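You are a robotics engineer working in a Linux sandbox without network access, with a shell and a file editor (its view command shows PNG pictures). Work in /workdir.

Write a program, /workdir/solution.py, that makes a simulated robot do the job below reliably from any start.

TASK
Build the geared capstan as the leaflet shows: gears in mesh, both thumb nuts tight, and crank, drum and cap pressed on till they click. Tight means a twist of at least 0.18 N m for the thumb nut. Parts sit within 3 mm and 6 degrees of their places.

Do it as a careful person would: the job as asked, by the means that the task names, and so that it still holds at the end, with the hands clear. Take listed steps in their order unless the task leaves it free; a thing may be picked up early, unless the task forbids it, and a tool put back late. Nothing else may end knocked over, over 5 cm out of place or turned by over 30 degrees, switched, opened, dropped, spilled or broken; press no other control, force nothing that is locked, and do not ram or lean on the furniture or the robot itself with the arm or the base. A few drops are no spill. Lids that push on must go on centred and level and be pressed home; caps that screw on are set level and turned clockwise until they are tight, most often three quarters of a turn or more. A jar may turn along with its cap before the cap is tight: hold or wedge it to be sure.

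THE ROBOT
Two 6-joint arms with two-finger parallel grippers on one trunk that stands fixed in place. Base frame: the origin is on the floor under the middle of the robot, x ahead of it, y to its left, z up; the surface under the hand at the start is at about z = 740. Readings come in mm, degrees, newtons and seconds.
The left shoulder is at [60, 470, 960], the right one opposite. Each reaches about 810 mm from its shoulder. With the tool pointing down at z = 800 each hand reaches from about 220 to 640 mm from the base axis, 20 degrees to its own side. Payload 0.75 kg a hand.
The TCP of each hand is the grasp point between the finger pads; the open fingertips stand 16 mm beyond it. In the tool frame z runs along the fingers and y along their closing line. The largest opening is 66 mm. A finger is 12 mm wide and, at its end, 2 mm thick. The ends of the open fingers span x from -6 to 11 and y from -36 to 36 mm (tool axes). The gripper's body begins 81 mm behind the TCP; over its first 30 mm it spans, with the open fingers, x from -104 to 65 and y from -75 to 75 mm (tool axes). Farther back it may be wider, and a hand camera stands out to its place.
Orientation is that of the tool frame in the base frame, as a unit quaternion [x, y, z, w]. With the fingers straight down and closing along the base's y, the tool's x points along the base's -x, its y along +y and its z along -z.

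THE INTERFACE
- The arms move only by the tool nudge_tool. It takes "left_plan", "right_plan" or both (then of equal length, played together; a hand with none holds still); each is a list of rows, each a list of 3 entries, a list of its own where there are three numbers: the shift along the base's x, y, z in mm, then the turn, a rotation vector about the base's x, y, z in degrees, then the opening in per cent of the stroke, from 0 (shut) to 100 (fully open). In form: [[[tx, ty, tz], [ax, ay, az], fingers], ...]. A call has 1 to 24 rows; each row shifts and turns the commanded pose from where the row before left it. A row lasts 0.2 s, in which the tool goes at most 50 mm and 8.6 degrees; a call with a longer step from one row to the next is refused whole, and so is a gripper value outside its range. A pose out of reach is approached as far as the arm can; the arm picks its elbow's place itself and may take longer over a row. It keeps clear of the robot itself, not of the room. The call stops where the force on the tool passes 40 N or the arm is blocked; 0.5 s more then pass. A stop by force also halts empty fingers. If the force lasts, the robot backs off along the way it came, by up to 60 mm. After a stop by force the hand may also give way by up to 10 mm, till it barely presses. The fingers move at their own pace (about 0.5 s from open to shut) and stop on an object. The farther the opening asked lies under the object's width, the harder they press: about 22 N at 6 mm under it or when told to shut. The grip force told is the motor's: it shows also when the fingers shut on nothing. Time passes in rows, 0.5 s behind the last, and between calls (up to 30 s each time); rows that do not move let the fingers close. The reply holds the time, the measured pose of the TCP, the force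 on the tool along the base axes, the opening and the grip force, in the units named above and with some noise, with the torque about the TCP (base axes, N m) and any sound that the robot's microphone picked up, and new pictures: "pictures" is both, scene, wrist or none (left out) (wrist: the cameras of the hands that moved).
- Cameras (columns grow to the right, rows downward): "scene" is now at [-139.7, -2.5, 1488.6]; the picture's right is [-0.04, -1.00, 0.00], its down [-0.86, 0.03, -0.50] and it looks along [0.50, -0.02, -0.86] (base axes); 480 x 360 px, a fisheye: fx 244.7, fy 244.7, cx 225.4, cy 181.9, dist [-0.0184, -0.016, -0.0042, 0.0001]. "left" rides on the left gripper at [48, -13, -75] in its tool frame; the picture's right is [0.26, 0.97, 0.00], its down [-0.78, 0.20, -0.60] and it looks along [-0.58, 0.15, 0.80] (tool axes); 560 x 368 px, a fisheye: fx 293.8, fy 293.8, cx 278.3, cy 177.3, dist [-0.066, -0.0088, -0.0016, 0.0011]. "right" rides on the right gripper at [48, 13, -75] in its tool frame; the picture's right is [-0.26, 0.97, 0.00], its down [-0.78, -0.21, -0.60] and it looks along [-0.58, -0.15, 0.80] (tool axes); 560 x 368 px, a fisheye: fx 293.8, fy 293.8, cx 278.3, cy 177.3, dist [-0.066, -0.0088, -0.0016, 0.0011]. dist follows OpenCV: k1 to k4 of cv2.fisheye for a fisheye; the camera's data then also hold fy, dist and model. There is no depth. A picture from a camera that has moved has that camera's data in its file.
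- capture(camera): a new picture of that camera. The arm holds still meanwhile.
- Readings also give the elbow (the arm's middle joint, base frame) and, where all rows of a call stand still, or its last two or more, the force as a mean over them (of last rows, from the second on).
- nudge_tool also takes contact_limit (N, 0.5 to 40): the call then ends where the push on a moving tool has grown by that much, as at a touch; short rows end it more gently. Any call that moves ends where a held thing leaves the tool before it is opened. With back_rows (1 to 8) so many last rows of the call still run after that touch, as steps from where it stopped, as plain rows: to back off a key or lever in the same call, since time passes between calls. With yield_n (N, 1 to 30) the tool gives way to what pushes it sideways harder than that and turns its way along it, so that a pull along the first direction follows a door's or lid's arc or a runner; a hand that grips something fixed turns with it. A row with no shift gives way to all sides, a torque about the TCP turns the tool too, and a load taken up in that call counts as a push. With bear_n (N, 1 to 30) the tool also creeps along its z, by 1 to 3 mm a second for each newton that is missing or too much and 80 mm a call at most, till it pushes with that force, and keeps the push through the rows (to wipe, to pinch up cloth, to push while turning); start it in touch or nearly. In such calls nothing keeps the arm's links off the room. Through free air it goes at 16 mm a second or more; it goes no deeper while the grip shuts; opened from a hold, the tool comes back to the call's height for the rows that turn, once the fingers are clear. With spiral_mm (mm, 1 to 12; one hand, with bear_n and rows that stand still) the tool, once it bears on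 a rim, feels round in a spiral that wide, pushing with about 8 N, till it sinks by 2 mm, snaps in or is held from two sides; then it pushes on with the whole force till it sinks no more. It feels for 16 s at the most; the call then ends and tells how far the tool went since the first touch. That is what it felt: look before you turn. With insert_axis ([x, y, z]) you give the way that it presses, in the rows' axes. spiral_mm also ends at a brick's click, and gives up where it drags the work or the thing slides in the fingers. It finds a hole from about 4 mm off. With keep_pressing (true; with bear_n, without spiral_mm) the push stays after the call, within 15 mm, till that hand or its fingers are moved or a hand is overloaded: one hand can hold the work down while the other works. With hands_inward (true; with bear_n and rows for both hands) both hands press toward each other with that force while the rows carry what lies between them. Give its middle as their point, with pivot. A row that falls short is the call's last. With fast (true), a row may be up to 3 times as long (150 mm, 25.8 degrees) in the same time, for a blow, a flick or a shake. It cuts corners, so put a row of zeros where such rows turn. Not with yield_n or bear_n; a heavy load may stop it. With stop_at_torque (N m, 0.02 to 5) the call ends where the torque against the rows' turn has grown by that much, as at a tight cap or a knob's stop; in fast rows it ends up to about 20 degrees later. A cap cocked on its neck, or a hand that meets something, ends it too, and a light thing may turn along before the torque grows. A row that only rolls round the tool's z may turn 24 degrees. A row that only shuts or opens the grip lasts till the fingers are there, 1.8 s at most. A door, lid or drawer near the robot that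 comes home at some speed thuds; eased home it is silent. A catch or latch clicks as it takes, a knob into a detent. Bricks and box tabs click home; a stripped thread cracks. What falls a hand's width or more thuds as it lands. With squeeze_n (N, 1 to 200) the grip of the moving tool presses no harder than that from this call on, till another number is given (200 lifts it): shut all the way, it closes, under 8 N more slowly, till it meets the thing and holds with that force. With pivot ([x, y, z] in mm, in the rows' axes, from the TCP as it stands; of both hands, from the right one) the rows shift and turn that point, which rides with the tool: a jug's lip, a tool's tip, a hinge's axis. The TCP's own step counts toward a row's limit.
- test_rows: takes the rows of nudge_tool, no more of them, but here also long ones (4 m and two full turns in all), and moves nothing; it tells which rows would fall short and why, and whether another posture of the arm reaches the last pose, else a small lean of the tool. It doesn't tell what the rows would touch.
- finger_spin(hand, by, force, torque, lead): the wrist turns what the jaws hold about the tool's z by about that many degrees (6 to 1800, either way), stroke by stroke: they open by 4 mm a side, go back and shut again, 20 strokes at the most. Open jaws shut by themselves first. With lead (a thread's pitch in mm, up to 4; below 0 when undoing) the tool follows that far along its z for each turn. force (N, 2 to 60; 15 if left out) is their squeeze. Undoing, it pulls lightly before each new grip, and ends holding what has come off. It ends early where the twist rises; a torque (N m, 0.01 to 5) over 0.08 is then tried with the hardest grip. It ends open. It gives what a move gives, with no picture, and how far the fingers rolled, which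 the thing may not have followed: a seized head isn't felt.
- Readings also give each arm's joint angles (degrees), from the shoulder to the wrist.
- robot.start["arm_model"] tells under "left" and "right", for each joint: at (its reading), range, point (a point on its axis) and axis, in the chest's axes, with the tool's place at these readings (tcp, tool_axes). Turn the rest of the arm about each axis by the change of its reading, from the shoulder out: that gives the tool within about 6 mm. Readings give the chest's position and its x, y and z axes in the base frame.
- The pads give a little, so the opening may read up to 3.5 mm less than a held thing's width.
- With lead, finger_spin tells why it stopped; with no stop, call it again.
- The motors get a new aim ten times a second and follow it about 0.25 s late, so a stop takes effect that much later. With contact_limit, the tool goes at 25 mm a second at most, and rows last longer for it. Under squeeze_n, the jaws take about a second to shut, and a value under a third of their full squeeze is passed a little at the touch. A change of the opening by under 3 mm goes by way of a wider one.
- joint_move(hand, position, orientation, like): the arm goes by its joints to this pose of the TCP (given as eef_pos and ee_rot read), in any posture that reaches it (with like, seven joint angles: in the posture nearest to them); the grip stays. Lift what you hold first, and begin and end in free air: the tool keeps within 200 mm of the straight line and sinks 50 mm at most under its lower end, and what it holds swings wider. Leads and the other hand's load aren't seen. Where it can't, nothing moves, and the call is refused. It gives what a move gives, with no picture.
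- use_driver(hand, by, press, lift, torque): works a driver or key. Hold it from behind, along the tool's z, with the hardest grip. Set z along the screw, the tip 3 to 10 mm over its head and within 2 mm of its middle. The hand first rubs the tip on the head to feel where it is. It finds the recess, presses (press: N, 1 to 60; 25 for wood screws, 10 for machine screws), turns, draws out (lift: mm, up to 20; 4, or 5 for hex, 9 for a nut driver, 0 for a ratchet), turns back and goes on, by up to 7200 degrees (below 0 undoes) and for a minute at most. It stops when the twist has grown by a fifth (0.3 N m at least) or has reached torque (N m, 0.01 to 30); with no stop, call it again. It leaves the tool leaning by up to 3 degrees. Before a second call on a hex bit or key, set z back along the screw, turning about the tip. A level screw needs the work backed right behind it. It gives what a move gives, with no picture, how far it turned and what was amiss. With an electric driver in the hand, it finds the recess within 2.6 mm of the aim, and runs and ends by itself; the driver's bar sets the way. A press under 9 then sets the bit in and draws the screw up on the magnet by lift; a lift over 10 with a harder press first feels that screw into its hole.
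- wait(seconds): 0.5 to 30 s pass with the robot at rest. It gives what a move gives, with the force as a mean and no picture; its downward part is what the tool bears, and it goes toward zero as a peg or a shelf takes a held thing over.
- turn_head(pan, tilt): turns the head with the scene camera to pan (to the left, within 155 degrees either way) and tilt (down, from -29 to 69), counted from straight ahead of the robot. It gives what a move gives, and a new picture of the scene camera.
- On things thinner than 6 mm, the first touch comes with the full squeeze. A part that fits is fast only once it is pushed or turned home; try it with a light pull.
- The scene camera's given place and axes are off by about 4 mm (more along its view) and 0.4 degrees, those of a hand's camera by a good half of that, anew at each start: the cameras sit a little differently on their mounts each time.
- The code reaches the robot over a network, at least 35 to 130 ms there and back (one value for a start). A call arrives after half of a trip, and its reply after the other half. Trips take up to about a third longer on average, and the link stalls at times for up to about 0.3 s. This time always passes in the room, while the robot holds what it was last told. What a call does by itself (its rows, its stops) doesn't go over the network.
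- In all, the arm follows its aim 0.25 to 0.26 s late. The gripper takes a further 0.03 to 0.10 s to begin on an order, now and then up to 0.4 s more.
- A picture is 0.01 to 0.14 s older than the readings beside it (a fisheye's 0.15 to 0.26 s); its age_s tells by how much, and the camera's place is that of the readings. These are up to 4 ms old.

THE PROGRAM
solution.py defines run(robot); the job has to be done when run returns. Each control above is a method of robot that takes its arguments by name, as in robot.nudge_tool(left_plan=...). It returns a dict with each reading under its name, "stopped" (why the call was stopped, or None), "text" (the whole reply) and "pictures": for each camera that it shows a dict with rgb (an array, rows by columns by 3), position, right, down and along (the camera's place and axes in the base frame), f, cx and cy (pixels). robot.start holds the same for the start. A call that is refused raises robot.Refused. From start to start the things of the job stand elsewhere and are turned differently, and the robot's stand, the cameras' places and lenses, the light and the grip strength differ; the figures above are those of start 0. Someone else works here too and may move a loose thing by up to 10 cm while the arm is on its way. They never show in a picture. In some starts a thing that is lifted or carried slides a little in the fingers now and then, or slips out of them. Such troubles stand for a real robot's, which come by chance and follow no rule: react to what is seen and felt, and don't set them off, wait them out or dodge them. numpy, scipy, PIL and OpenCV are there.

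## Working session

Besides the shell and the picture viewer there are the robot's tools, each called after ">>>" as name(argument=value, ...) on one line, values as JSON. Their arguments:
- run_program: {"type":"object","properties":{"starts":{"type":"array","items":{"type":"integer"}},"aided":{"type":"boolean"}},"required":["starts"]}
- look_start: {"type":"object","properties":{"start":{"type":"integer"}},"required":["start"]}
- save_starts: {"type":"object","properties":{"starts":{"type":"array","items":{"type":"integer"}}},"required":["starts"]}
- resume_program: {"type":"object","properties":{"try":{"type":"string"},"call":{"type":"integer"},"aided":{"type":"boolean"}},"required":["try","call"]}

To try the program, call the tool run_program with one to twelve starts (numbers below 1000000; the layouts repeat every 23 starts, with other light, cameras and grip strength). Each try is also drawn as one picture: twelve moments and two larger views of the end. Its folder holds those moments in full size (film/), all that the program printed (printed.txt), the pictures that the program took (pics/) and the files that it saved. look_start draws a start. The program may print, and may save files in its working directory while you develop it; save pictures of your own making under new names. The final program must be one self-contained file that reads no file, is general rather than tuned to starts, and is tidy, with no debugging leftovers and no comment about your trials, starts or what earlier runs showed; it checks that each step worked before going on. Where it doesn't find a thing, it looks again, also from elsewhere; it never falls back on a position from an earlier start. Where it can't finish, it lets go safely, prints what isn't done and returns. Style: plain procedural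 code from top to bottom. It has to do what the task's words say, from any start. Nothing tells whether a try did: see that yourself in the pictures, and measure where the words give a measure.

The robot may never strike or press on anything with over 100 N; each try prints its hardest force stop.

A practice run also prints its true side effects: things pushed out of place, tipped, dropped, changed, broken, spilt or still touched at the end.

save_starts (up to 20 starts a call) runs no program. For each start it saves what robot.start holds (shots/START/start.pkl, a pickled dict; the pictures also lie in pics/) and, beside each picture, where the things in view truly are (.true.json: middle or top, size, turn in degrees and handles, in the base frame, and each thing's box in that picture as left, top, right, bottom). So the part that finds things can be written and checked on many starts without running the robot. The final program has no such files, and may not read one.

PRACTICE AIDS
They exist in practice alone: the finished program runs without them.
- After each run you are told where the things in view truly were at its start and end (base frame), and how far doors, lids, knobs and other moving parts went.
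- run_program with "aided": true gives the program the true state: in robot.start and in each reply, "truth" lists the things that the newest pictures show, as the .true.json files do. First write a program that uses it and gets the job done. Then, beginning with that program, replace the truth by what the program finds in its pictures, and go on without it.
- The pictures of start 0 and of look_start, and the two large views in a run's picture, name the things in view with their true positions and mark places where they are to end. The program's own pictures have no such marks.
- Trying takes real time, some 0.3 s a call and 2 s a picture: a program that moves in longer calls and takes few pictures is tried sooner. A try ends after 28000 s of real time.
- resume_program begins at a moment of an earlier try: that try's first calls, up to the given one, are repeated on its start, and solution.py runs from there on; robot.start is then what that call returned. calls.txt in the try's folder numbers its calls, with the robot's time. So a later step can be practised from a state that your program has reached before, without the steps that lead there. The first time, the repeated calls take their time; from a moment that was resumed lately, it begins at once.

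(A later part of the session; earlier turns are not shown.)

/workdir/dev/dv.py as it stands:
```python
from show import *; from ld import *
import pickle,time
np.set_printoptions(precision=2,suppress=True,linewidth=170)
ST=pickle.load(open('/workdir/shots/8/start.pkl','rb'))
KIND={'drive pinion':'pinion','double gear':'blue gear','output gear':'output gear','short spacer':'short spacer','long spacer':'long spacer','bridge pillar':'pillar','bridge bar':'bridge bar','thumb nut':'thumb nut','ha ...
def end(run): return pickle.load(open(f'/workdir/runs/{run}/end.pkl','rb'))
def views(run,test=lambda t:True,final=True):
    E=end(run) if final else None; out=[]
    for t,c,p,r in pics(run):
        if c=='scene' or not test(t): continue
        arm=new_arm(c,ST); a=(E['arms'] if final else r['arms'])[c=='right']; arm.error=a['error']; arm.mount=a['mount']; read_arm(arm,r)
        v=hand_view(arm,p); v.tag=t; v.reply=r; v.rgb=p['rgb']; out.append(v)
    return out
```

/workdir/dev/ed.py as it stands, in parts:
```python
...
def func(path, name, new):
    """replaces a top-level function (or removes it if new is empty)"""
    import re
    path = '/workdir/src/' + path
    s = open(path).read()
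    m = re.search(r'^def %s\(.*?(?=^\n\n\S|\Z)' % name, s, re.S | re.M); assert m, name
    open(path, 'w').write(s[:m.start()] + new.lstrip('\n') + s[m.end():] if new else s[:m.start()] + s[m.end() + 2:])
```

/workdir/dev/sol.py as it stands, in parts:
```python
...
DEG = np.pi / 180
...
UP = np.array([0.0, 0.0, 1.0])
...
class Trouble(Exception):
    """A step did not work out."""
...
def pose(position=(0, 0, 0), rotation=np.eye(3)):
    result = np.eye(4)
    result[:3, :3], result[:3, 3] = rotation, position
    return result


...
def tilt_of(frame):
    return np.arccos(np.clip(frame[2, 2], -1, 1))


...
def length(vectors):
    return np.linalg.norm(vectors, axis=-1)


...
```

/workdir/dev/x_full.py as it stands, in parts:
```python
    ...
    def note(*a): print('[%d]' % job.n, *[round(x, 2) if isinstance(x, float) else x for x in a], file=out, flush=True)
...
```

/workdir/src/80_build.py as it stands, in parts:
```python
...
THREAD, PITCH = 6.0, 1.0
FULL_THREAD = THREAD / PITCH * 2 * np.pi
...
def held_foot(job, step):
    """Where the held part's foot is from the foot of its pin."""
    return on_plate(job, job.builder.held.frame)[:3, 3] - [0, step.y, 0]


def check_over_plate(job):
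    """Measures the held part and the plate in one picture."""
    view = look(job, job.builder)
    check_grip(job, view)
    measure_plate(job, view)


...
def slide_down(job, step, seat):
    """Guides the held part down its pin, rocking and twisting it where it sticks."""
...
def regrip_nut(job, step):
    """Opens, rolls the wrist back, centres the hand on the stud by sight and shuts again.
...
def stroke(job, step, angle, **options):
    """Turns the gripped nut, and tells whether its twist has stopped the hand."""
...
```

```bash
cd /workdir; cat src/80_build.py src/90_main.py; cat dev/x_common.py dev/x_full.py; cat dev/res.sh dev/ed.py
```

```text
# ---------------------------------------------------------------- building

# The leaflet's steps: the part, its pin's y towards the crank end, the pin's tip and the seat.
STEPS = [("short spacer", -18, 52.3, 12), ("long spacer", -54, 47.3, 12),
         ("pinion", 54, 47.3, 12), ("blue gear", 18, 52.3, 12),
         ("yellow gear", -18, 52.3, 23), ("output gear", -54, 47.3, 34),
         ("pillar", 100, 69.5, 12), ("pillar", -100, 69.5, 12), ("bridge bar", 0, 69.5, 46),
         ("thumb nut", 100, 69.5, 55), ("thumb nut", -100, 69.5, 55),
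         ("crank", 54, 64.8, 57), ("drum", -54, 64.8, 57), ("cap", -54, 103, 96)]
PRESSED = "crank", "drum", "cap"
ALONG_PINS = -90 * DEG  # the hand's heading on the plate, its fingers across the row of pins
THREAD, PITCH = 6.0, 1.0
FULL_THREAD = THREAD / PITCH * 2 * np.pi


def over_pin(job, step, height):
    """The tool pose that holds the builder's part on its pin's line."""
    arm, foot = job.builder, np.array([0, step.y, height])
    tool = holding_at(arm, foot, ALONG_PINS)
    if step.name == "bridge bar":
        tool = pose(foot, turn(-wrapped(yaw_of(tool @ arm.grip), np.pi) * UP)) @ pose(-foot) @ tool
    return job.plate.frame @ tool


def held_foot(job, step):
    """Where the held part's foot is from the foot of its pin."""
    return on_plate(job, job.builder.held.frame)[:3, 3] - [0, step.y, 0]


def check_over_plate(job):
    """Measures the held part and the plate in one picture."""
    view = look(job, job.builder)
    check_grip(job, view)
    measure_plate(job, view)


def line_up(job, step):
    """Brings the held part just over its pin."""
    arm = job.builder
    travel(job, arm, over_pin(job, step, step.tip + 22))
    check_over_plate(job)
    goal = over_pin(job, step, step.tip + 2.5)
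    move(job, arm, goal, 5)
    settle(job, arm, goal, arm.grip[:3, 3], (1, 1.5, 0.4 if step.name == "bridge bar" else 0.9))


def seek_pin(job, step):
    """Feels for the pin with the held part, bearing lightly, until the part has sunk on it."""
    arm, goal = job.builder, over_pin(job, step, step.tip - 0.5)
    aside, force = np.zeros(2), 3.5
    across = unit(np.cross(UP, goal[:3, 3] - arm.shoulder))[:2]
    for index, offset in enumerate((0, 0, 0, 0, 1.2, 1.2, -1.2, -1.2, 2.4, 2.4, -2.4, -2.4)):
        r = bear(job, arm, goal, force, aside + 2 * offset * across, rock=min(2.5 * index, 3 + abs(offset)))
        height = held_foot(job, step)[2]
        tell(job, arm, r, "seek")
        if height < step.tip - 2.5 or job.clicks > step.clicks:
            return
        force = min(force + 1, 6)
        if height > step.tip - 1:
            aside += 0.7 * ((goal @ arm.grip)[:2, 3] + offset * across - arm.held.frame[:2, 3])
    raise Trouble(f"the {step.name} does not find its pin")


def slide_down(job, step, seat):
    """Guides the held part down its pin, rocking and twisting it where it sticks."""
    arm, foot, stuck = job.builder, held_foot(job, step), 0
    start = nudged(over_pin(job, step, 0), np.r_[job.plate.frame[:3, :2] @ foot[:2], 0, 0, 0])
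    height = foot[2]
    while height > seat + 1 and stuck < (6 if height > seat + 3 else 1):
        aim = max(height - (2 if stuck else 9), seat)
        r = bear(job, arm, raised(start, aim), 3 + stuck, rock=2.0 * (stuck > 0), twist=4 * DEG * stuck)
        tell(job, arm, r, "slide")
        before, height = height, held_foot(job, step)[2]
        stuck = stuck + 1 if before - height < 1.5 else 0
    if height > seat + 3:
        raise Trouble(f"the {step.name} does not go down to its seat")


def press_home(job, step):
    """Presses the held part harder and harder until it has clicked."""
    arm = job.builder
    for force in (6, 8, 11, 14):
        if length(held_foot(job, step)[:2]) > 5:
            break
        r = bear(job, arm, raised(true_tool(arm), -0.5), force, rock=1.5 * (job.clicks == step.clicks))
        tell(job, arm, r, "press")
        if job.clicks > step.clicks:
            return
    raise Trouble(f"the {step.name} does not click")


def around_nut(job, step, heading, tips):
    """The tool pose with the nut between the pads and the fingertips this far above its foot."""
    axes = tool_axes(heading)
    foot = step.seat + THREAD * max(1 - step.turned / FULL_THREAD, 0)
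    return job.plate.frame @ pose([0, step.y, foot + tips] - axes @ [step.pad, 0, 16], axes)


def roll(job, step, angle, tips=5.5, **options):
    """Rolls the hand clockwise about the stud."""
    arm, stride = job.builder, (24 if options.get("fast") else 8) * DEG
    angles = np.linspace(0, angle, int(np.ceil(abs(angle) / stride - 1e-6)) + 1)[1:]
    headings = heading_of(on_plate(job, true_tool(arm))) - angles
    path = [readings_for(arm, around_nut(job, step, heading, tips)) for heading in headings]
    return steer(job, arm, path, touching=True, **options)


def regrip_nut(job, step):
    """Opens, rolls the wrist back, centres the hand on the stud by sight and shuts again.

    A nut that runs free is taken on the wrist's axis, so that it does not shove the plate about;
    near its seat it is taken in the middle of the pads, so that it does not roll off them.
    """
    arm = job.builder
    step.pad = 0.3 if step.turned < FULL_THREAD - 270 * DEG else PAD_X
    set_opening(job, arm, 50)
    roll(job, step, -95 * DEG - arm.joints[5], fast=True)
    measure_plate(job, look(job, arm))
    goal = around_nut(job, step, heading_of(on_plate(job, true_tool(arm))), 5.5)
    settle(job, arm, goal, (step.pad, 0, 10), (1, 1.5, 1.5), 5)
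    set_opening(job, arm, 0)
    if abs(arm.width + 1 - GRIPS[step.name][0]) > 3:
        raise Trouble("the fingers have missed the thumb nut")


def stroke(job, step, angle, **options):
    """Turns the gripped nut, and tells whether its twist has stopped the hand."""
    arm = job.builder
    before = arm.joints[5]
    reply = roll(job, step, angle, **options)
    step.turned += arm.joints[5] - before
    job.note("stroke", step.turned / DEG, (arm.joints[5] - before) / DEG, reply["left_moment"], reply["left_wrist_force"], arm.width, carry(inverse(job.plate.frame) @ true_tool(arm), [PAD_X, 0, 16]), (reply["stopped"] or "")[:60], [(t['yaw'], t['centre'][2]) for t in reply.get('truth') or [] if t['name'] == 'thumb nut' and length(t['centre'][:2] - true_tool(arm)[:2, 3]) < 30])
    return bool(reply["stopped"])


def screw_down(job, step):
    """Turns the nut down its stud until its twist has stopped two strokes, then nips it up."""
    arm, nut, stops = job.builder, job.builder.held, 0
    if not step.turned:
        slide_down(job, step, step.seat + THREAD)
        check_over_plate(job)
        job.note("nut on", held_foot(job, step), tilt_of(nut.frame) / DEG)
        if length(held_foot(job, step) - (step.seat + THREAD) * UP) > 3.5:
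            raise Trouble("the thumb nut is not on its stud")
    arm.held, nut.seat = None, pose((0, step.y, step.seat + THREAD / 2))
    if not step.turned:
        stroke(job, step, 60 * DEG, tips=2, stop_at_torque=0.17)
    for _ in range(26):
        regrip_nut(job, step)
        left = FULL_THREAD - step.turned
        stopped = stroke(job, step, np.clip(left + 45 * DEG, 24 * DEG, 184 * DEG),
                         stop_at_torque=0.17 if left > 184 * DEG else 0.14)
        stops = stops + 1 if stopped and step.turned > FULL_THREAD - 90 * DEG else 0
        if stops == 2:
            break
    else:
        raise Trouble("the thumb nut does not get tight")
    for _ in range(2):
        regrip_nut(job, step)
        stroke(job, step, 16 * DEG)


def look_at_pin(job, part, step):
    """Looks from above whether the part is on its pin, and notes how it sits there."""
    arm = job.builder
    seated = Record(name=part.name, frame=job.plate.frame @ pose((0, step.y, step.seat)))
    goal = above(arm, grasp_pose(seated, yaw_of(job.plate.frame) + ALONG_PINS, 0))
    if length(step_between(goal, true_tool(arm))[:3]) > 15:
        arm.opening = opening_for(part)
        travel(job, arm, goal)
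    view = look(job, arm)
    measure_plate(job, view)
    part.seat = measure_on_pin(job, view, part, step)
    if part.seat is not None:
        part.seat = pose((0, step.y, part.seat[2, 3]), turn(yaw_of(part.seat) * UP))
        put_plate(job, job.plate.frame)
    return part.seat is not None


def mount(job, part, step):
    """Puts a part on its pin unless it is on it, drives it home, lets go and checks it."""
    arm = job.builder
    if part.seat is None:
        pick_up(job, arm, part)
        line_up(job, step)
        seek_pin(job, step)
    else:
        set_opening(job, arm, opening_for(part))
        close_on(job, arm, part, grasp_for(job, arm, part, near=true_tool(arm)))
        part.seat = None
    if part.name == "thumb nut":
        screw_down(job, step)
    elif part.name in PRESSED:
        press_home(job, step)
    else:
        slide_down(job, step, step.seat)
    part.seat = pose((0, step.y, step.seat), turn(yaw_of(on_plate(job, part.frame)) * UP))
    let_go(job, arm)
    if not look_at_pin(job, part, step):
        raise lost(part, "is not seen on its pin")
    if part.seat[2, 3] > step.seat + 3.5:
        raise Trouble(f"the {part.name} sits too high")
    part.seat[2, 3] = step.seat


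# ---------------------------------------------------------------- the job

def new_job(robot):
    plate, leaflet, *parts = things = [
        Record(name=name, frame=None, seat=None, last_place=None)
        for name in ("bedplate", "leaflet", *(step[0] for step in STEPS))]
    arms = [new_arm(name, robot.start) for name in ("left", "right")]
    return Record(robot=robot, arms=arms, builder=arms[0], plate=plate, leaflet=leaflet, parts=parts,
                  things=things, clutter=np.zeros(GRID.shape[:2]), clicks=0, surveyed=False)


def free_hands(job):
    """Lifts both hands off whatever they touch, and puts down what they hold."""
    for arm in job.arms:
        if not arm.held and arm.opening < 1:
            set_opening(job, arm, max(arm.width + 13, 45))
        if true_tool(arm)[2, 3] < TABLE + 130:
            move(job, arm, above(arm, true_tool(arm), 60), 8, touching=True)
    for arm in job.arms:
        if arm.held:
            set_down(job, arm)


def persist(job, work, *arguments):
    """Does a piece of work, and begins it anew with free hands where something goes amiss."""
    for attempt in range(7):
        try:
            if attempt:
                free_hands(job)
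            return work(job, attempt > 0, *arguments)
        except Trouble as trouble:
            print(f"Setback: {trouble}.")
            job.note("SETBACK", trouble)
            last = trouble
    raise last


def get_ready(job, again):
    """Finds the plate, calibrates the arms on it, finds the parts and draws the plate into reach."""
    if not job.surveyed:
        for arm in job.arms:
            move(job, arm, rest_pose(arm), 35)
        read_scene(job)
        views = calibrate(job)
        study_fixtures(job, views)
        survey(job, job.plate.frame[:3, 3], 490, [sort_colours(job, view) for view in views])
        job.surveyed = True
        job.mark()
    elif again:
        find_plate(job)
    draw_plate_near(job)


def next_part(job, name):
    """The loose part of this name that is handiest for the builder."""
    def distance(part):
        return np.inf if part.frame is None else length(part.frame[:3, 3] - job.builder.shoulder)

    return min((part for part in job.parts if part.name == name and part.seat is None), key=distance)


def do_step(job, again, part, step):
    """Fetches a part and mounts it; after a setback, looks first where things have got to."""
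    if again:
        find_plate(job)
        place = part.last_place if part.frame is None else part.frame[:3, 3]
        pin = carry(job.plate.frame, [0, step.y, 0])
        if place is not None and length((place - pin)[:2]) < 40:
            if not look_at_pin(job, part, step):
                part.last_place, part.frame = place, None
    if part.seat is None:
        if part.frame is None:
            find(job, part)
        bring(job, part)
    mount(job, part, step)


def run(robot):
    job, to_do = new_job(robot), list(STEPS)
    try:
        persist(job, get_ready)
        while to_do:
            name, y, tip, seat = to_do[0]
            step = Record(name=name, y=job.crank_end * y, tip=tip, seat=seat, clicks=job.clicks, turned=0.0, pad=PAD_X)
            persist(job, do_step, next_part(job, name), step)
            to_do.pop(0)
        print("The capstan is built.")
    except Trouble as trouble:
        print(f"Giving up: {trouble}. Not fitted: {', '.join(step[0] for step in to_do)}.")
    try:
        free_hands(job)
        for arm in job.arms:
            park(job, arm)
    except Trouble as trouble:
        print(f"The hands could not be drawn back: {trouble}.")


# ======== dev only
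import pickle, time, copy
np.set_printoptions(precision=2, suppress=True, linewidth=170)
def dev_job(robot):
    job = Record(robot=robot, arms=[new_arm(n, robot.start) for n in ("left", "right")], tag='', LOG=[], truth={}, n=0)
    out = open('notes.txt', 'w')
    def note(*a): print('[%d]' % job.n, *[round(x, 2) if isinstance(x, float) else x for x in a], file=out, flush=True)
    def log(control, arguments, reply):
        job.n += 1
        job.LOG.append((job.tag, dict(reply, control=control, arguments=arguments, n=job.n, arms=[dict(error=a.error.copy(), mount=a.mount.copy(), lag=a.lag.copy()) for a in job.arms])))
    job.note, job.log = note, log
    return job
def truths(reply):
    return [t for t in reply.get('truth') or []]
def dump(job, **extra):
    pickle.dump(job.LOG, open('log.pkl', 'wb'))
    pickle.dump(dict(arms=[dict(vars(a), held=None) for a in job.arms], plate=job.plate.frame, **extra), open('end.pkl', 'wb'))
def merged(*replies):
    T = []
    for r in replies:
        T += [t for t in truths(r) if not any(u['name'] == t['name'] and length(np.subtract(u['centre'], t['centre'])) < 5 for u in T)]
    return T
KIND={'drive pinion':'pinion','double gear':'blue gear','output gear':'output gear','short spacer':'short spacer','long spacer':'long spacer','bridge pillar':'pillar','bridge bar':'bridge bar','thumb nut':'thumb nut','hand crank':'crank','capstan drum':'drum','drum cap':'cap','capstan bedplate':'bedplate','capstan leaflet':'leaflet'}
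D6 = np.r_[1, 1, 1, DEG, DEG, DEG]
def checkpoint(job):
    state = {k: v for k, v in vars(job).items() if k not in ('robot', 'note', 'log', 'LOG')}
    pickle.dump(state, open('state_%d.pkl' % job.n, 'wb')); job.note('checkpoint')
def restore(robot, path):
    job = dev_job(robot); vars(job).update(pickle.load(open(path, 'rb')))
    for arm in job.arms: read_arm(arm, robot.start)
    return job
def aided_start(robot):
    job = dev_job(robot); job.things, job.clutter = [], []
    for arm in job.arms:
        move(job, arm, pose(arm.shoulder + [210, -30 * arm.side, 70], tool_axes(0)), 35)
    job.tag = 'scene'
    r = play(job, job.arms[0], [row(job.arms[0])], pictures='scene')
    T = job.T = merged(robot.start, r); n = 0
    for t in T:
        if t['name'] in KIND:
            k = KIND[t['name']]
            if k == 'blue gear':
                n += 1; k = k if n == 1 else 'yellow gear'
            job.things.append(Record(name=k, frame=on_table(*t['centre'][:2], (t['yaw'] + 90) * DEG), seat=None))
        else: job.clutter.append((*t['centre'][:2], np.hypot(*t['size'][:2]) / 2, t['size'][2]))
    job.plate = named(job, 'bedplate')[0]
    if not named(job, 'leaflet'): job.things.append(Record(name='leaflet', frame=job.plate.frame @ pose((275, 40, 0))))
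    job.tag = 'cal'
    calibrate(job)
    checkpoint(job)
    return job
def named(job, name): return [t for t in job.things if t.name == name]
def true_of(reply, part):
    c = [t for t in truths(reply) if KIND.get(t['name']) == part.name.replace('yellow', 'blue')]
    t = min(c, key=lambda t: length(t['centre'][:2] - part.frame[:2, 3])) if c else None
    return t and (t['centre'], t['foot_top_z'], t['tilt'], t['yaw'])
def say(job, arm, reply, what, target=None):
    t = true_tool(arm)
    job.note(what, 'foot' if target is not None else 'tcp', (carry(inverse(target), (t @ arm.grip)[:3, 3]) if target is not None else t[:3, 3]), 'F', reply[arm.name + '_wrist_force'], 'w', arm.width, reply['stopped'] or '')
def aided_more(job):
    job.builder = job.arms[0]
    c = job.plate.frame[:3, 3]
    job.table_spots = np.array([(x, y, TABLE) for x in np.arange(c[0] - 195, 700, 12) for y in np.arange(-300, c[1] + 420, 12)])
    for t in job.things: t.seat = getattr(t, 'seat', None)
    if length(named(job, 'blue gear')[0].frame[:2, 3] - job.builder.shoulder[:2]) > length(named(job, 'yellow gear')[0].frame[:2, 3] - job.builder.shoulder[:2]):
        a, b = named(job, 'blue gear')[0], named(job, 'yellow gear')[0]; a.name, b.name = b.name, a.name
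def local(job, part): return carry(inverse(job.plate.frame), part.frame[:3, 3])
def tell(job, arm, r, what):
    extra = [l for l in r['text'].split('\n') if not l.startswith(('left_', 'right_', 'chest', 'head', 'clock', 'left joints', 'truth', 'stopped'))]
    job.note(what, 't', r['clock'], local(job, arm.held) if arm.held else true_tool(arm)[:3, 3], 'F', r[arm.name + '_wrist_force'], 'M', r[arm.name + '_moment'], 'w', arm.width, (r['stopped'] or '')[:100], str(extra)[:300])
def hook(job):
    out = open('notes.txt', 'w'); job.LOG = []; job.n = getattr(job, 'n', 0); job.tag = getattr(job, 'tag', '')
    def note(*a): print('[%d]' % job.n, *[round(x, 2) if isinstance(x, float) else x for x in a], file=out, flush=True)
    def log(control, arguments, reply):
        job.n += 1
        job.LOG.append((job.tag, dict(reply, control=control, arguments=arguments, n=job.n, arms=[dict(error=a.error.copy(), mount=a.mount.copy(), lag=a.lag.copy(), held=a.held and a.held.name) for a in job.arms],
                                      things=[(t.name, t.frame, t.seat) for t in job.things] if reply.get('pictures') else None)))
        heard = [l for l in reply['text'].split('\n') if l.startswith('heard')]
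        if (heard and heard != ['heard: snap']) or (reply.get('stopped') and 'stop_at_torque' not in arguments): note('!!', heard, reply.get('stopped'))
    def mark():
        state = {k: v for k, v in vars(job).items() if k not in ('robot', 'note', 'log', 'LOG', 'mark')}
        pickle.dump(state, open('state_%d.pkl' % job.n, 'wb')); note('checkpoint')
    job.note, job.log, job.mark = note, log, mark
    return job
RESUME = None
LAST = 99
def run(robot):
    job = new_job(robot)
    if RESUME:
        vars(job).update(pickle.load(open(RESUME, 'rb')))
        for t in job.things: t.last_place = getattr(t, 'last_place', None)
        job.surveyed = True
        for arm in job.arms: read_arm(arm, robot.start)
    hook(job)
    try:
        if not RESUME or job.tag == 'ready': job.step = 0; job.tag = 'ready'; persist(job, get_ready)
        while job.step < min(len(STEPS), LAST):
            name, y, tip, seat = STEPS[job.step]
            job.tag = name; job.note('=====', job.tag, job.LOG[-1][1]['clock'] if job.LOG else '')
            job.mark()
            step = Record(name=name, y=job.crank_end * y, tip=tip, seat=seat, clicks=job.clicks, turned=0.0, pad=PAD_X)
            persist(job, do_step, next_part(job, name), step)
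            job.step += 1
        print('built')
    except Trouble as e:
        job.note('TROUBLE', e); print(job.tag, e)
    finally: dump(job)
    try:
        free_hands(job)
        for arm in job.arms: park(job, arm)
        play(job, job.builder, [row(job.builder)], pictures='scene')
    finally: dump(job)
#!/bin/bash
# usage: res.sh run call [LAST]
cd /workdir; dev/build.sh dev/x_common.py dev/x_full.py
echo "RESUME='/workdir/runs/$1/state_$2.pkl'; LAST=${3:-99}" >> solution.py
def sub(path, old, new, count=1):
    path = '/workdir/src/' + path
    s = open(path).read(); assert s.count(old) >= 1, (path, old); open(path, 'w').write(s.replace(old, new, count))
def func(path, name, new):
    """replaces a top-level function (or removes it if new is empty)"""
    import re
    path = '/workdir/src/' + path
    s = open(path).read()
    m = re.search(r'^def %s\(.*?(?=^\n\n\S|\Z)' % name, s, re.S | re.M); assert m, name
    open(path, 'w').write(s[:m.start()] + new.lstrip('\n') + s[m.end():] if new else s[:m.start()] + s[m.end() + 2:])
```

```bash
cd /workdir/dev && python3 - <<'E'
from ed import *
func('80_build.py','screw_down','''
def start_nut(job, step):
    """Sets the held nut on its stud and gives it a first turn, so that the thread takes."""
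    arm, nut = job.builder, job.builder.held
    slide_down(job, step, step.seat + THREAD)
    check_over_plate(job)
    job.note("nut on", held_foot(job, step), tilt_of(nut.frame) / DEG)
    if length(held_foot(job, step) - (step.seat + THREAD) * UP) > 3.5:
        raise Trouble("the thumb nut is not on its stud")
    stroke(job, step, 60 * DEG, tips=2, stop_at_torque=0.17)


def screw_down(job, step):
    """Turns the nut down its stud until its twist has stopped two strokes, then nips it up."""
    arm, nut, stops = job.builder, job.builder.held, 0
    if not step.turned:
        start_nut(job, step)
    arm.held, nut.seat = None, pose((0, step.y, step.seat + THREAD / 2))
    for _ in range(26):
        regrip_nut(job, step)
        left = FULL_THREAD - step.turned
        stopped = stroke(job, step, np.clip(left + 45 * DEG, 24 * DEG, 184 * DEG),
                         stop_at_torque=0.17 if left > 184 * DEG else 0.14)
        stops = stops + 1 if stopped and step.turned > FULL_THREAD - 90 * DEG else 0
        if stops == 2:
            break
    else:
        raise Trouble("the thumb nut does not get tight")
    for _ in range(2):
        regrip_nut(job, step)
        stroke(job, step, 16 * DEG)
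''')
E
cd /workdir && dev/build.sh dev/x_common.py dev/x_full.py && cat dev/nips.py dev/moved.py dev/sk.py dev/tr.py dev/pv.py dev/rp.py
```

```text
from dv import *
import re, sys, glob, os
for pat in sys.argv[1:]:
  for d in sorted(glob.glob('/workdir/runs/' + pat)):
    run = os.path.basename(d); L = {r['n']: (t, r) for t, r in load(run)}; out = []; last = None
    for line in open(d + '/notes.txt'):
        m = re.match(r'\[(\d+)\] stroke (\S+) (\S+)', line)
        if m:
            n = int(m[1]); t, r = L[n]; y = re.search(r'\[\((\S+),', line); y = float(y[1]) if y else np.nan
            if float(m[2]) > 2090:
                out.append('%s%.0f/%.0f%s M%.2f' % ('| ' if last[0] <= 2090 else '', float(m[3]), (last[1] - y + 20) % 360 - 20, '*%.2f' % r['arguments']['stop_at_torque'] if r['stopped'] else '', r['left_moment'][2])); g = r['left_grip_force']
            last = float(m[2]), y
    if out: print(run, 'grip', g, '  '.join(out))
import sys
from ld import *
COUNT={'thumb nut':2,'bridge pillar':2,'double gear':2,'deck bollard':4}
def scan(run):
    L=load(run); last={}; print(run)
    for t,r in L:
        tcps=[np.array(r[a+'_eef_pos']) for a in('left','right') if a+'_eef_pos' in r]
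        T=r.get('truth') or []
        for name in {x['name'] for x in T}:
            now=[(np.array(x['centre']),x['tilt']) for x in T if x['name']==name]
            known=last.setdefault(name,[])
            for c,tilt in now:
                near=min(np.linalg.norm(c-p) for p in tcps)
                k=min(known,key=lambda k:np.linalg.norm(k['c']-c)) if known else None
                d=np.linalg.norm(k['c']-c) if k else 1e9
                if d>6 and len(known)<COUNT.get(name,1): known.append(dict(c=c,n=r['n'],near=near)); continue
                if d>6:
                    free=[q for q in known if all(np.linalg.norm(q['c']-e)>6 for e,_ in now)] or known
                    k=min(free,key=lambda q:np.linalg.norm(q['c']-c)-1000*(q['near']<50))
                    if k['near']>50 and (near>50): print('  ',k['n'],'->',r['n'],t,name,k['c'],c,round(np.linalg.norm(k['c']-c)),'tilt',tilt,'hand',round(k['near']),round(near))
                k.update(c=c,n=r['n'],near=near)
for run in sys.argv[1:]: scan(run)
from dv import *
import re, sys, glob, os
H = {'short spacer': 11, 'long spacer': 22, 'pinion': 52.8, 'blue gear': 20.5, 'yellow gear': 20.5, 'output gear': 30.8, 'pillar': 34, 'bridge bar': 9, 'thumb nut': 14, 'crank': 29, 'drum': 46, 'cap': 15.6}
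TIP = {s[0]: s[2] for s in STEPS}
for pat in sys.argv[1:]:
  for d in sorted(glob.glob('/workdir/runs/' + pat)):
    run = os.path.basename(d); L = {r['n']: (t, r) for t, r in load(run)}; out = []; prev = 0
    for line in open(d + '/notes.txt'):
        m = re.match(r'\[(\d+)\] seek t \S+ \[([^\]]*)\]', line)
        if m:
            n = int(m[1]); foot = np.array(m[2].split(), float); t, r = L[n]
            ys = np.array([-100, -54, -18, 0, 18, 54, 100]); foot[1] -= ys[np.abs(ys - foot[1]).argmin()]
            c = [x for x in r.get('truth') or [] if KIND.get(x['name']) == t.replace('yellow', 'blue')]
            c = min(c, key=lambda x: length(x['centre'] - np.array(r['left_eef_pos']))) if c else None
            dz = foot[2] - (c['centre'][2] - H[t] / 2 - 740) if c is not None else np.nan
            out.append(('' if n - prev < 2 else '| ' + t[:6] + ' ') + '(%.1f %.1f %.0f e%.0f)' % (*foot[:2], foot[2] - TIP[t], dz)); prev = n
    print(run, ' '.join(out))
import sys
from dv import *
run, a, b = sys.argv[1], int(sys.argv[2]), int(sys.argv[3]); names = sys.argv[4:]
arm = new_arm('left', ST); arms = [arm, new_arm('right', ST)]
for t, r in load(run):
    if a <= r['n'] <= b and 'clock' in r:
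        k = int('right_plan' in r['arguments']); arm = arms[k]; s = arm.name
        arm.error = r['arms'][k]['error']; read_arm(arm, r); T = true_tool(arm)
        th = [(x['name'][:8], [int(v) for v in x['centre']], int(x['yaw']), int(x['tilt'])) for x in r.get('truth') or [] if any(n in x['name'] for n in names) and length(x['centre'][:2] - T[:2, 3]) < 220]
        ar = {k[0] if k.endswith('plan') else k[:4]: (len(v) if k.endswith('plan') else v) for k, v in r['arguments'].items()}
        print(r['n'], ' '.join(f'{k}{v}' for k, v in ar.items()), 'tips', carry(T, [2.5, 0, 16]).round(1), 'hd %.0f tl %.1f' % (heading_of(T) / DEG, 180 - tilt_of(T) / DEG), 'w', r[s + '_width'], 'F', np.round(r[s + '_wrist_force']).astype(int), *th, (r['stopped'] or '')[:30])
import sys
from ld import *; from mont import mont
run = sys.argv[1]; ns = [int(a) for a in sys.argv[2:]]
P = [(r['n'], bgr(p, c != 'scene')) for t, c, p, r in pics(run) if r['n'] in ns]
mont([p for n, p in P], 3 if len(P) != 4 else 2, 1, labels=[n for n, p in P])
from dv import *
import re, glob, os
def notes(run):
    N = {}
    for line in open(f'/workdir/runs/{run}/notes.txt'):
        m = re.match(r'\[(\d+)\] (.*)', line)
        if m: N.setdefault(int(m[1]), []).append(m[2])
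    return N
class FakeRobot: start = ST
def jobs(run, test):
    """(job, view, notes, reply) as they stood when each hand picture came in"""
    N = notes(run); E = load(run)
    for t, r in E:
        for c, p in (r.get('pictures') or {}).items():
            if c == 'scene' or not test(t, ' ; '.join(N.get(r['n'], []))) or not r.get('things'): continue
            job = new_job(FakeRobot); job.note = lambda *a: None; job.table = np.ones(GRID.shape[:2], bool)
            for th, (name, frame, seat) in zip(job.things, r['things']): th.frame, th.seat = frame, seat
            for arm, a in zip(job.arms, r['arms']):
                arm.error, arm.mount = a['error'], a['mount']; read_arm(arm, r)
                if a['held']:
                    arm.held = min((th for th in job.parts if th.name == a['held'] and th.frame is not None), key=lambda th: length(th.frame[:3, 3] - true_tool(arm)[:3, 3]))
                    arm.grip = inverse(true_tool(arm)) @ arm.held.frame
            v = hand_view(job.arms[c == 'right'], p); v.n = r['n']; v.tag = t
            yield job, v, N.get(r['n'], []), r
def runs(*pats): return [os.path.basename(d) for p in pats for d in sorted(glob.glob('/workdir/runs/' + p))]
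```

>>> run_program(starts=[126,129,119,140], aided=true)

```text
start 126: the program ran to its end; ended at 1282 s after 752 calls; force stops 0; side effects: none; picture: runs/028_start126/film.png
truly, at the start (base frame, mm): drive pinion middle [551.0, 285.0, 766.0], turned -87.0 degrees; double gear middle [643.0, 286.0, 750.0], turned 70.0 degrees; double gear middle [613.0, 25.0, 750.0], turned 27.0 degrees; output gear middle [562.0, -154.0, 755.0], turned 154.0 degrees; short spacer middle [456.0, 447.0, 745.0], turned -138.0 degrees; long spacer middle [319.0, 327.0, 751.0], turned 18.0 degrees; bridge pillar middle [395.0, 141.0, 757.0], turned -171.0 degrees; bridge pillar middle [300.0, 402.0, 757.0], turned -149.0 degrees; bridge bar middle [330.0, 95.0, 744.0], turned -96.0 degrees; thumb nut middle [498.0, -66.0, 747.0], turned 51.0 degrees; thumb nut middle [350.0, -166.0, 747.0], turned -90.0 degrees; hand crank middle [431.0, -272.0, 754.0], turned -180.0 degrees; capstan drum middle [403.0, -184.0, 763.0], turned -114.0 degrees; drum cap middle [393.0, 21.0, 748.0], turned 46.0 degrees; capstan bedplate middle [495.0, 100.0, 775.0], turned -90.0 degrees; launch motor middle [321.0, -360.0, 750.0], turned -96.0 degrees
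truly, at the end (base frame, mm): double gear middle [479.0, 169.0, 762.0], turned -63.0 degrees; double gear middle [469.0, 135.0, 773.0], turned -26.0 degrees; output gear middle [459.0, 100.0, 789.0], turned 35.0 degrees; bridge pillar middle [446.0, 57.0, 769.0], turned 81.0 degrees; bridge bar middle [474.0, 153.0, 790.0], turned -107.0 degrees; thumb nut middle [446.0, 56.0, 802.0], turned 180.0 degrees; hand crank middle [489.0, 204.0, 812.0], turned 118.0 degrees; capstan drum middle [459.0, 100.0, 820.0], turned 174.0 degrees; drum cap middle [459.0, 100.0, 844.0], turned 80.0 degrees; steering servo middle [315.0, -450.0, 753.0], turned -82.0 degrees; launch motor middle [321.0, -360.0, 750.0], turned -96.0 degrees; trim weight middle [395.0, -465.0, 748.0], turned -95.0 degrees; launch battery middle [395.0, -370.0, 750.0], turned -86.0 degrees; main deck middle [345.0, -635.0, 758.0], turned -88.0 degrees; deck bollard middle [490.0, -450.0, 750.0], turned -90.0 degrees; deck bollard middle [490.0, -370.0, 750.0], turned -90.0 degrees
Setback: the blue gear is not where it was.
Setback: the bridge bar sits too high.
built

start 129: the program ran to its end; ended at 1315 s after 806 calls; force stops 0; side effects: none; picture: runs/028_start129/film.png
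truly, at the start (base frame, mm): drive pinion middle [594.0, 349.0, 766.0], turned -159.0 degrees; double gear middle [556.0, 164.0, 750.0], turned -29.0 degrees; double gear middle [598.0, -313.0, 750.0], turned -55.0 degrees; output gear middle [490.0, -275.0, 755.0], turned -77.0 degrees; short spacer middle [485.0, 294.0, 745.0], turned -26.0 degrees; bridge pillar middle [441.0, 337.0, 757.0], turned -69.0 degrees; bridge pillar middle [510.0, 507.0, 757.0], turned -49.0 degrees; bridge bar middle [305.0, 158.0, 744.0], turned 107.0 degrees; thumb nut middle [346.0, -84.0, 747.0], turned -134.0 degrees; thumb nut middle [385.0, -239.0, 747.0], turned -56.0 degrees; hand crank middle [591.0, -1.0, 754.0], turned -116.0 degrees; capstan drum middle [314.0, -259.0, 763.0], turned -111.0 degrees; drum cap middle [357.0, -162.0, 748.0], turned -34.0 degrees; capstan bedplate middle [445.0, 100.0, 775.0], turned -90.0 degrees; launch motor middle [270.0, -361.0, 750.0], turned -96.0 degrees; launch battery middle [345.0, -370.0, 750.0], turned -86.0 degrees
truly, at the end (base frame, mm): double gear middle [434.0, 145.0, 762.0], turned -138.0 degrees; double gear middle [429.0, 109.0, 773.0], turned -107.0 degrees; output gear middle [423.0, 73.0, 789.0], turned -111.0 degrees; bridge pillar middle [416.0, 28.0, 769.0], turned 173.0 degrees; bridge bar middle [431.0, 126.0, 790.0], turned 82.0 degrees; thumb nut middle [446.0, 226.0, 802.0], turned 130.0 degrees; thumb nut middle [417.0, 28.0, 802.0], turned -139.0 degrees; hand crank middle [439.0, 180.0, 812.0], turned 70.0 degrees; capstan drum middle [423.0, 73.0, 820.0], turned -151.0 degrees; drum cap middle [423.0, 73.0, 844.0], turned -98.0 degrees; steering servo middle [265.0, -450.0, 753.0], turned -82.0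 degrees; launch motor middle [270.0, -361.0, 750.0], turned -96.0 degrees; trim weight middle [345.0, -465.0, 748.0], turned -95.0 degrees; launch battery middle [345.0, -370.0, 750.0], turned -86.0 degrees; deck bollard middle [440.0, -450.0, 750.0], turned -90.0 degrees; deck bollard middle [440.0, -370.0, 750.0], turned -90.0 degrees
Setback: the short spacer is not where it was.
Setback: the thumb nut has slipped out of the fingers.
built

start 119: the program ran to its end; ended at 1238 s after 737 calls; force stops 0; side effects: none; picture: runs/028_start119/film.png
truly, at the start (base frame, mm): drive pinion middle [582.0, 219.0, 766.0], turned 122.0 degrees; double gear middle [602.0, 315.0, 750.0], turned -180.0 degrees; double gear middle [341.0, -26.0, 750.0], turned 30.0 degrees; output gear middle [386.0, -118.0, 755.0], turned 180.0 degrees; short spacer middle [284.0, -11.0, 745.0], turned 88.0 degrees; long spacer middle [392.0, 397.0, 751.0], turned 93.0 degrees; bridge pillar middle [653.0, 330.0, 757.0], turned 171.0 degrees; bridge pillar middle [424.0, 283.0, 757.0], turned 30.0 degrees; bridge bar middle [294.0, 141.0, 744.0], turned -119.0 degrees; thumb nut middle [598.0, 28.0, 747.0], turned 23.0 degrees; thumb nut middle [445.0, -191.0, 747.0], turned -62.0 degrees; hand crank middle [280.0, -226.0, 754.0], turned -15.0 degrees; capstan drum middle [517.0, -100.0, 763.0], turned 34.0 degrees; drum cap middle [329.0, -108.0, 748.0], turned -100.0 degrees; capstan bedplate middle [445.0, 100.0, 775.0], turned -90.0 degrees; launch motor middle [270.0, -361.0, 750.0], turned -96.0 degrees
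truly, at the end (base frame, mm): drive pinion middle [439.0, 180.0, 778.0], turned 10.0 degrees; double gear middle [433.0, 145.0, 762.0], turned 42.0 degrees; double gear middle [427.0, 109.0, 773.0], turned -53.0 degrees; output gear middle [421.0, 73.0, 789.0], turned 103.0 degrees; bridge pillar middle [413.0, 29.0, 769.0], turned 56.0 degrees; bridge bar middle [430.0, 128.0, 790.0], turned 80.0 degrees; thumb nut middle [447.0, 225.0, 802.0], turned -177.0 degrees; thumb nut middle [413.0, 28.0, 802.0], turned -159.0 degrees; hand crank middle [439.0, 180.0, 812.0], turned -77.0 degrees; capstan drum middle [421.0, 73.0, 820.0], turned -31.0 degrees; drum cap middle [421.0, 73.0, 844.0], turned -170.0 degrees; steering servo middle [265.0, -450.0, 753.0], turned -82.0 degrees; launch motor middle [270.0, -361.0, 750.0], turned -96.0 degrees; trim weight middle [345.0, -465.0, 748.0], turned -95.0 degrees; launch battery middle [345.0, -370.0, 750.0], turned -86.0 degrees; deck bollard middle [440.0, -450.0, 750.0], turned -90.0 degrees
Setback: the cap is not where it was.
built

start 140: the program ran to its end; ended at 1358 s after 783 calls; force stops 0; side effects: none; picture: runs/028_start140/film.png
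truly, at the start (base frame, mm): drive pinion middle [497.0, 288.0, 766.0], turned -27.0 degrees; double gear middle [586.0, 37.0, 750.0], turned 23.0 degrees; double gear middle [575.0, -156.0, 750.0], turned 116.0 degrees; output gear middle [537.0, -49.0, 755.0], turned 156.0 degrees; short spacer middle [294.0, 368.0, 745.0], turned 154.0 degrees; long spacer middle [525.0, 127.0, 751.0], turned 17.0 degrees; bridge pillar middle [575.0, 297.0, 757.0], turned 3.0 degrees; bridge pillar middle [441.0, 355.0, 757.0], turned 34.0 degrees; bridge bar middle [286.0, 158.0, 744.0], turned -100.0 degrees; thumb nut middle [238.0, -229.0, 747.0], turned -79.0 degrees; thumb nut middle [260.0, -129.0, 747.0], turned -162.0 degrees; hand crank middle [416.0, -302.0, 754.0], turned -121.0 degrees; capstan drum middle [393.0, -169.0, 763.0], turned -64.0 degrees; drum cap middle [599.0, -302.0, 748.0], turned 6.0 degrees; capstan bedplate middle [445.0, 100.0, 775.0], turned -90.0 degrees; launch battery middle [345.0, -370.0, 750.0], turned -86.0 degrees
truly, at the end (base frame, mm): drive pinion middle [441.0, 180.0, 778.0], turned -159.0 degrees; double gear middle [436.0, 144.0, 762.0], turned 8.0 degrees; double gear middle [430.0, 109.0, 773.0], turned -5.0 degrees; output gear middle [424.0, 73.0, 789.0], turned 156.0 degrees; bridge pillar middle [417.0, 28.0, 769.0], turned -118.0 degrees; bridge bar middle [432.0, 127.0, 790.0], turned -99.0 degrees; thumb nut middle [417.0, 28.0, 802.0], turned -46.0 degrees; thumb nut middle [448.0, 225.0, 802.0], turned -73.0 degrees; hand crank middle [441.0, 180.0, 812.0], turned 159.0 degrees; capstan drum middle [424.0, 73.0, 820.0], turned -129.0 degrees; drum cap middle [424.0, 73.0, 844.0], turned -51.0 degrees; steering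 servo middle [265.0, -450.0, 753.0], turned -82.0 degrees; launch motor middle [270.0, -361.0, 750.0], turned -96.0 degrees; trim weight middle [345.0, -465.0, 748.0], turned -95.0 degrees; launch battery middle [345.0, -370.0, 750.0], turned -86.0 degrees; deck bollard middle [440.0, -450.0, 750.0], turned -90.0 degrees
built
```

View /workdir/runs/028_start126/film.png

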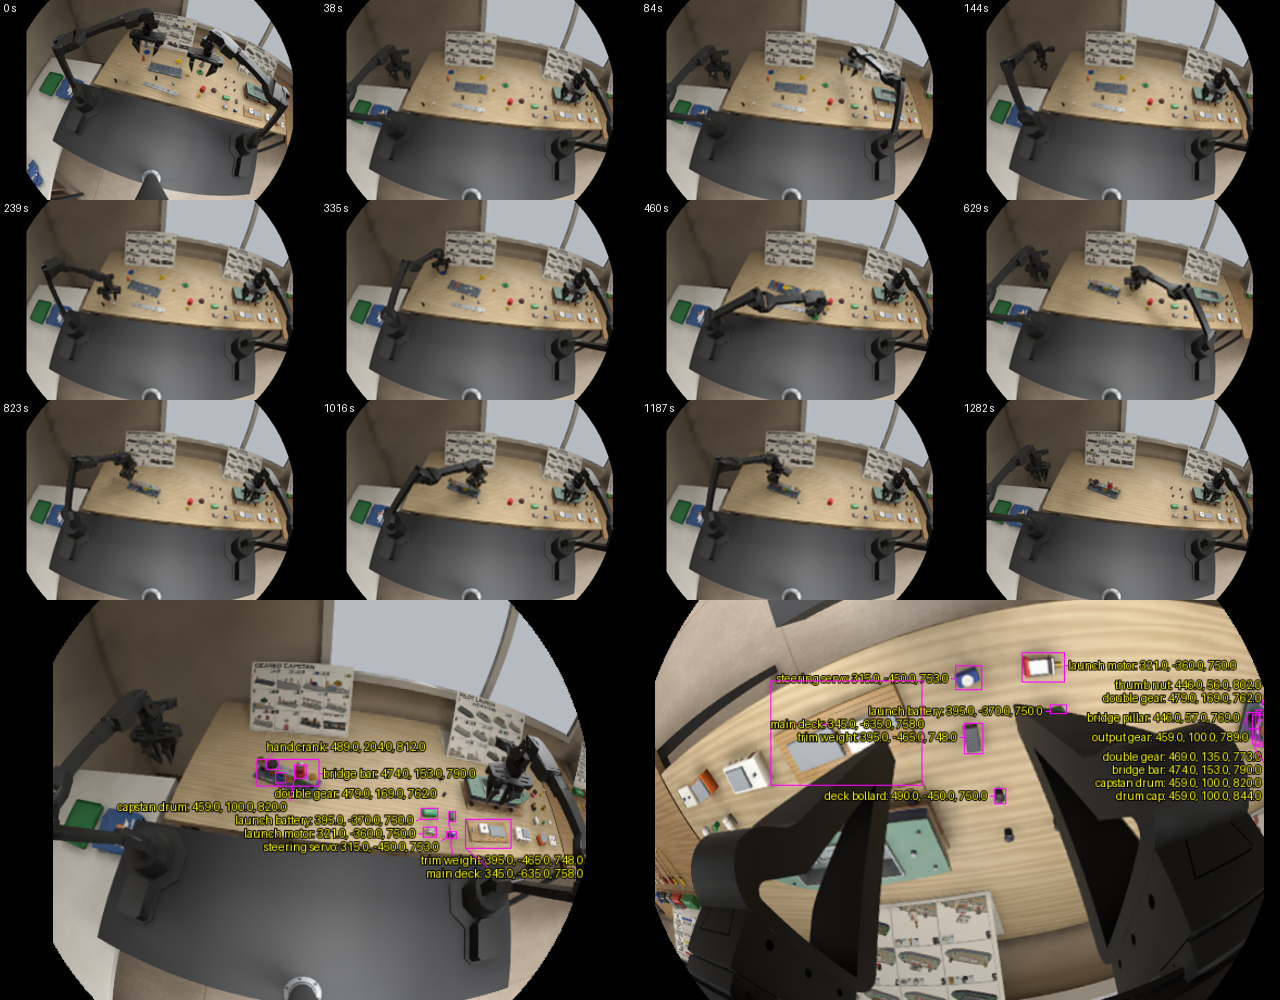

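```bash
cd /workdir/dev; for r in 028_start126 028_start129 028_start119 028_start140; do echo == $r; grep -E "SETBACK|!!|drag|in the way|TROUBLE" ../runs/$r/notes.txt | cut -c1-200; done; python3 nips.py '028_*'; python3 sk.py '028_*'
```

```text
== 028_start126
[69] drag 10.77 [-46.28  41.61   0.  ]
[75] dragging [ 8.94 16.07  0.21] 5.6
[76] dragging [12.81 11.28  0.2 ] 5.6
[77] dragging [ -6.78 -12.41   0.45] 5.6
[78] dragging [ -7.86 -12.77   0.47] 5.6
[79] dragging [ -7.96 -12.32   0.28] 5.6
[80] dragging [ -9.95 -10.07   0.53] 5.6
[154] SETBACK the blue gear is not where it was
[346] SETBACK the bridge bar sits too high
== 028_start129
[64] drag 3.43 [-21.44  26.79   0.  ]
[69] dragging [12.71 12.47 -0.08] 5.8
[70] dragging [13.98 11.37 -0.23] 5.8
[71] dragging [10.13  8.96 -0.36] 5.8
[72] dragging [-3.13 -0.93 -0.57] 5.8
[80] SETBACK the short spacer is not where it was
[356] SETBACK the thumb nut has slipped out of the fingers
== 028_start119
[60] drag 3.64 [-22.98  28.26   0.  ]
[66] dragging [ 9.49 12.89 -0.21] 5.4
[67] dragging [13.45  9.09 -0.38] 5.4
[68] dragging [13.23  9.28 -0.47] 5.7
[69] dragging [ 3.4   4.16 -0.69] 5.7
[697] SETBACK the cap is not where it was
== 028_start140
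[66] drag 3.62 [-22.74  28.22   0.  ]
[72] dragging [ 9.51 10.57 -0.42] 5.5
[73] dragging [11.57  9.38 -0.79] 5.6
[74] dragging [11.75  9.07 -0.84] 5.6
[75] dragging [ 8.77  7.38 -0.34] 5.6
[76] dragging [-0.53  1.64 -0.55] 5.6
028_start119 grip 32.7 | 97/100*0.14 M-0.33  6/-1*0.14 M-0.42  15/4 M0.53  15/0 M0.51  | 108/102*0.14 M-0.26  3/7*0.14 M-0.22  15/9 M0.48  16/1 M0.42
028_start126 grip 31.8 | 103/98*0.14 M-0.32  16/3*0.14 M-0.36  16/0 M0.35  16/0 M0.31  | 117/115 M0.18  24/20*0.14 M-0.03  2/4*0.14 M-0.20  15/5 M0.39  15/0 M0.39
028_start129 grip 33.3 | 116/116*0.14 M-0.29  2/3*0.14 M-0.24  16/2 M0.33  15/0 M0.38  | 123/117 M0.33  15/10*0.14 M-0.22  15/1*0.14 M-0.23  16/0 M0.38  15/0 M0.36
028_start140 grip 32.8 | 121/117 M0.14  20/16*0.14 M-0.32  3/3*0.14 M-0.26  15/3 M0.29  16/5 M0.35  | 119/107 M0.21  16/12*0.14 M-0.26  18/1*0.14 M-0.21  16/0 M0.33  16/0 M0.25
028_start119 | short  (-0.9 1.6 -0 e-0) (-0.3 -0.3 -7 e-1) | long s (-0.1 0.0 -4 e0) | pinion (-0.4 0.4 -0 e0) (-0.3 0.0 -5 e0) | blue g (0.0 0.0 -5 e-0) | yellow (-0.5 0.7 -0 e0) (-0.3 1.2 -7 e1) | output (-0.2 0.6 -3 e1) | pillar (-0.1 0.9 -3 e1) | pillar (-0.2 0.3 -4 e0) | bridge (-0.5 1.7 -4 e1) | thumb  (-0.5 1.2 -3 e1) | thumb  (-0.1 0.9 -4 e-0) | crank (-0.1 0.7 -3 e1) | drum (-0.8 1.9 -5 e0) | cap (-1.8 -0.2 -3 e-1)
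028_start126 | short  (-0.8 0.8 -3 e1) | long s (-0.4 0.1 -4 e-1) | pinion (-0.1 -0.6 -3 e0) | blue g (-0.5 -0.1 -4 e-0) | yellow (-0.4 0.2 -3 e0) | output (-0.5 0.4 -4 e1) | pillar (-0.8 0.0 -4 e1) | pillar (-1.9 2.0 1 e1) (-1.0 0.0 -10 e1) | bridge (-0.5 0.8 -1 e-1) (-0.9 0.6 -5 e-0) | thumb  (-1.3 -0.0 -4 e-0) | thumb  (-0.8 0.3 -5 e0) | crank (-1.0 0.6 -5 e-0) | drum (-1.6 0.5 -3 e0) | cap (-2.1 0.5 -6 e-1)
028_start129 | short  (-1.0 0.4 -1 e-1) (-0.4 -0.2 -6 e-1) | long s (-0.1 0.1 -4 e1) | pinion (-0.9 0.7 -1 e-1) (-0.1 -0.1 -5 e-0) | blue g (-1.2 0.4 0 e-0) (-0.1 0.4 -5 e-0) | yellow (0.5 -0.2 -3 e0) | output (-0.1 -0.2 -5 e-0) | pillar (-0.1 -0.2 -2 e-0) (-0.5 0.1 -5 e-0) | pillar (-0.4 -0.1 -7 e-1) | bridge (-0.1 0.8 -2 e-0) (-0.7 1.0 -5 e-0) | thumb  (-0.9 1.5 -5 e2) | thumb  (-0.5 0.2 -4 e-1) | crank (-0.7 0.6 -4 e0) | drum (-1.2 1.9 -4 e0) | cap (-0.5 0.3 -4 e-0)
028_start140 | short  (-0.5 0.2 -4 e1) | long s (1.4 -0.7 1 e1) (-1.3 0.8 -10 e2) | pinion (-0.5 0.9 -1 e-0) (-0.8 0.8 -7 e0) | blue g (-0.3 -0.4 -4 e1) | yellow (-0.4 0.2 -2 e0) (-0.3 0.4 -5 e0) | output (0.1 0.3 -5 e1) | pillar (-0.8 0.7 -4 e1) | pillar (-0.5 0.1 -4 e1) | bridge (-1.6 0.8 -4 e-1) | thumb  (-1.1 1.2 -2 e0) (-1.2 0.9 -7 e1) | thumb  (-0.9 0.3 -5 e0) | crank (-0.8 1.1 -3 e1) | drum (-1.1 1.4 -6 e1) | cap (-0.1 0.5 -4 e0)
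```

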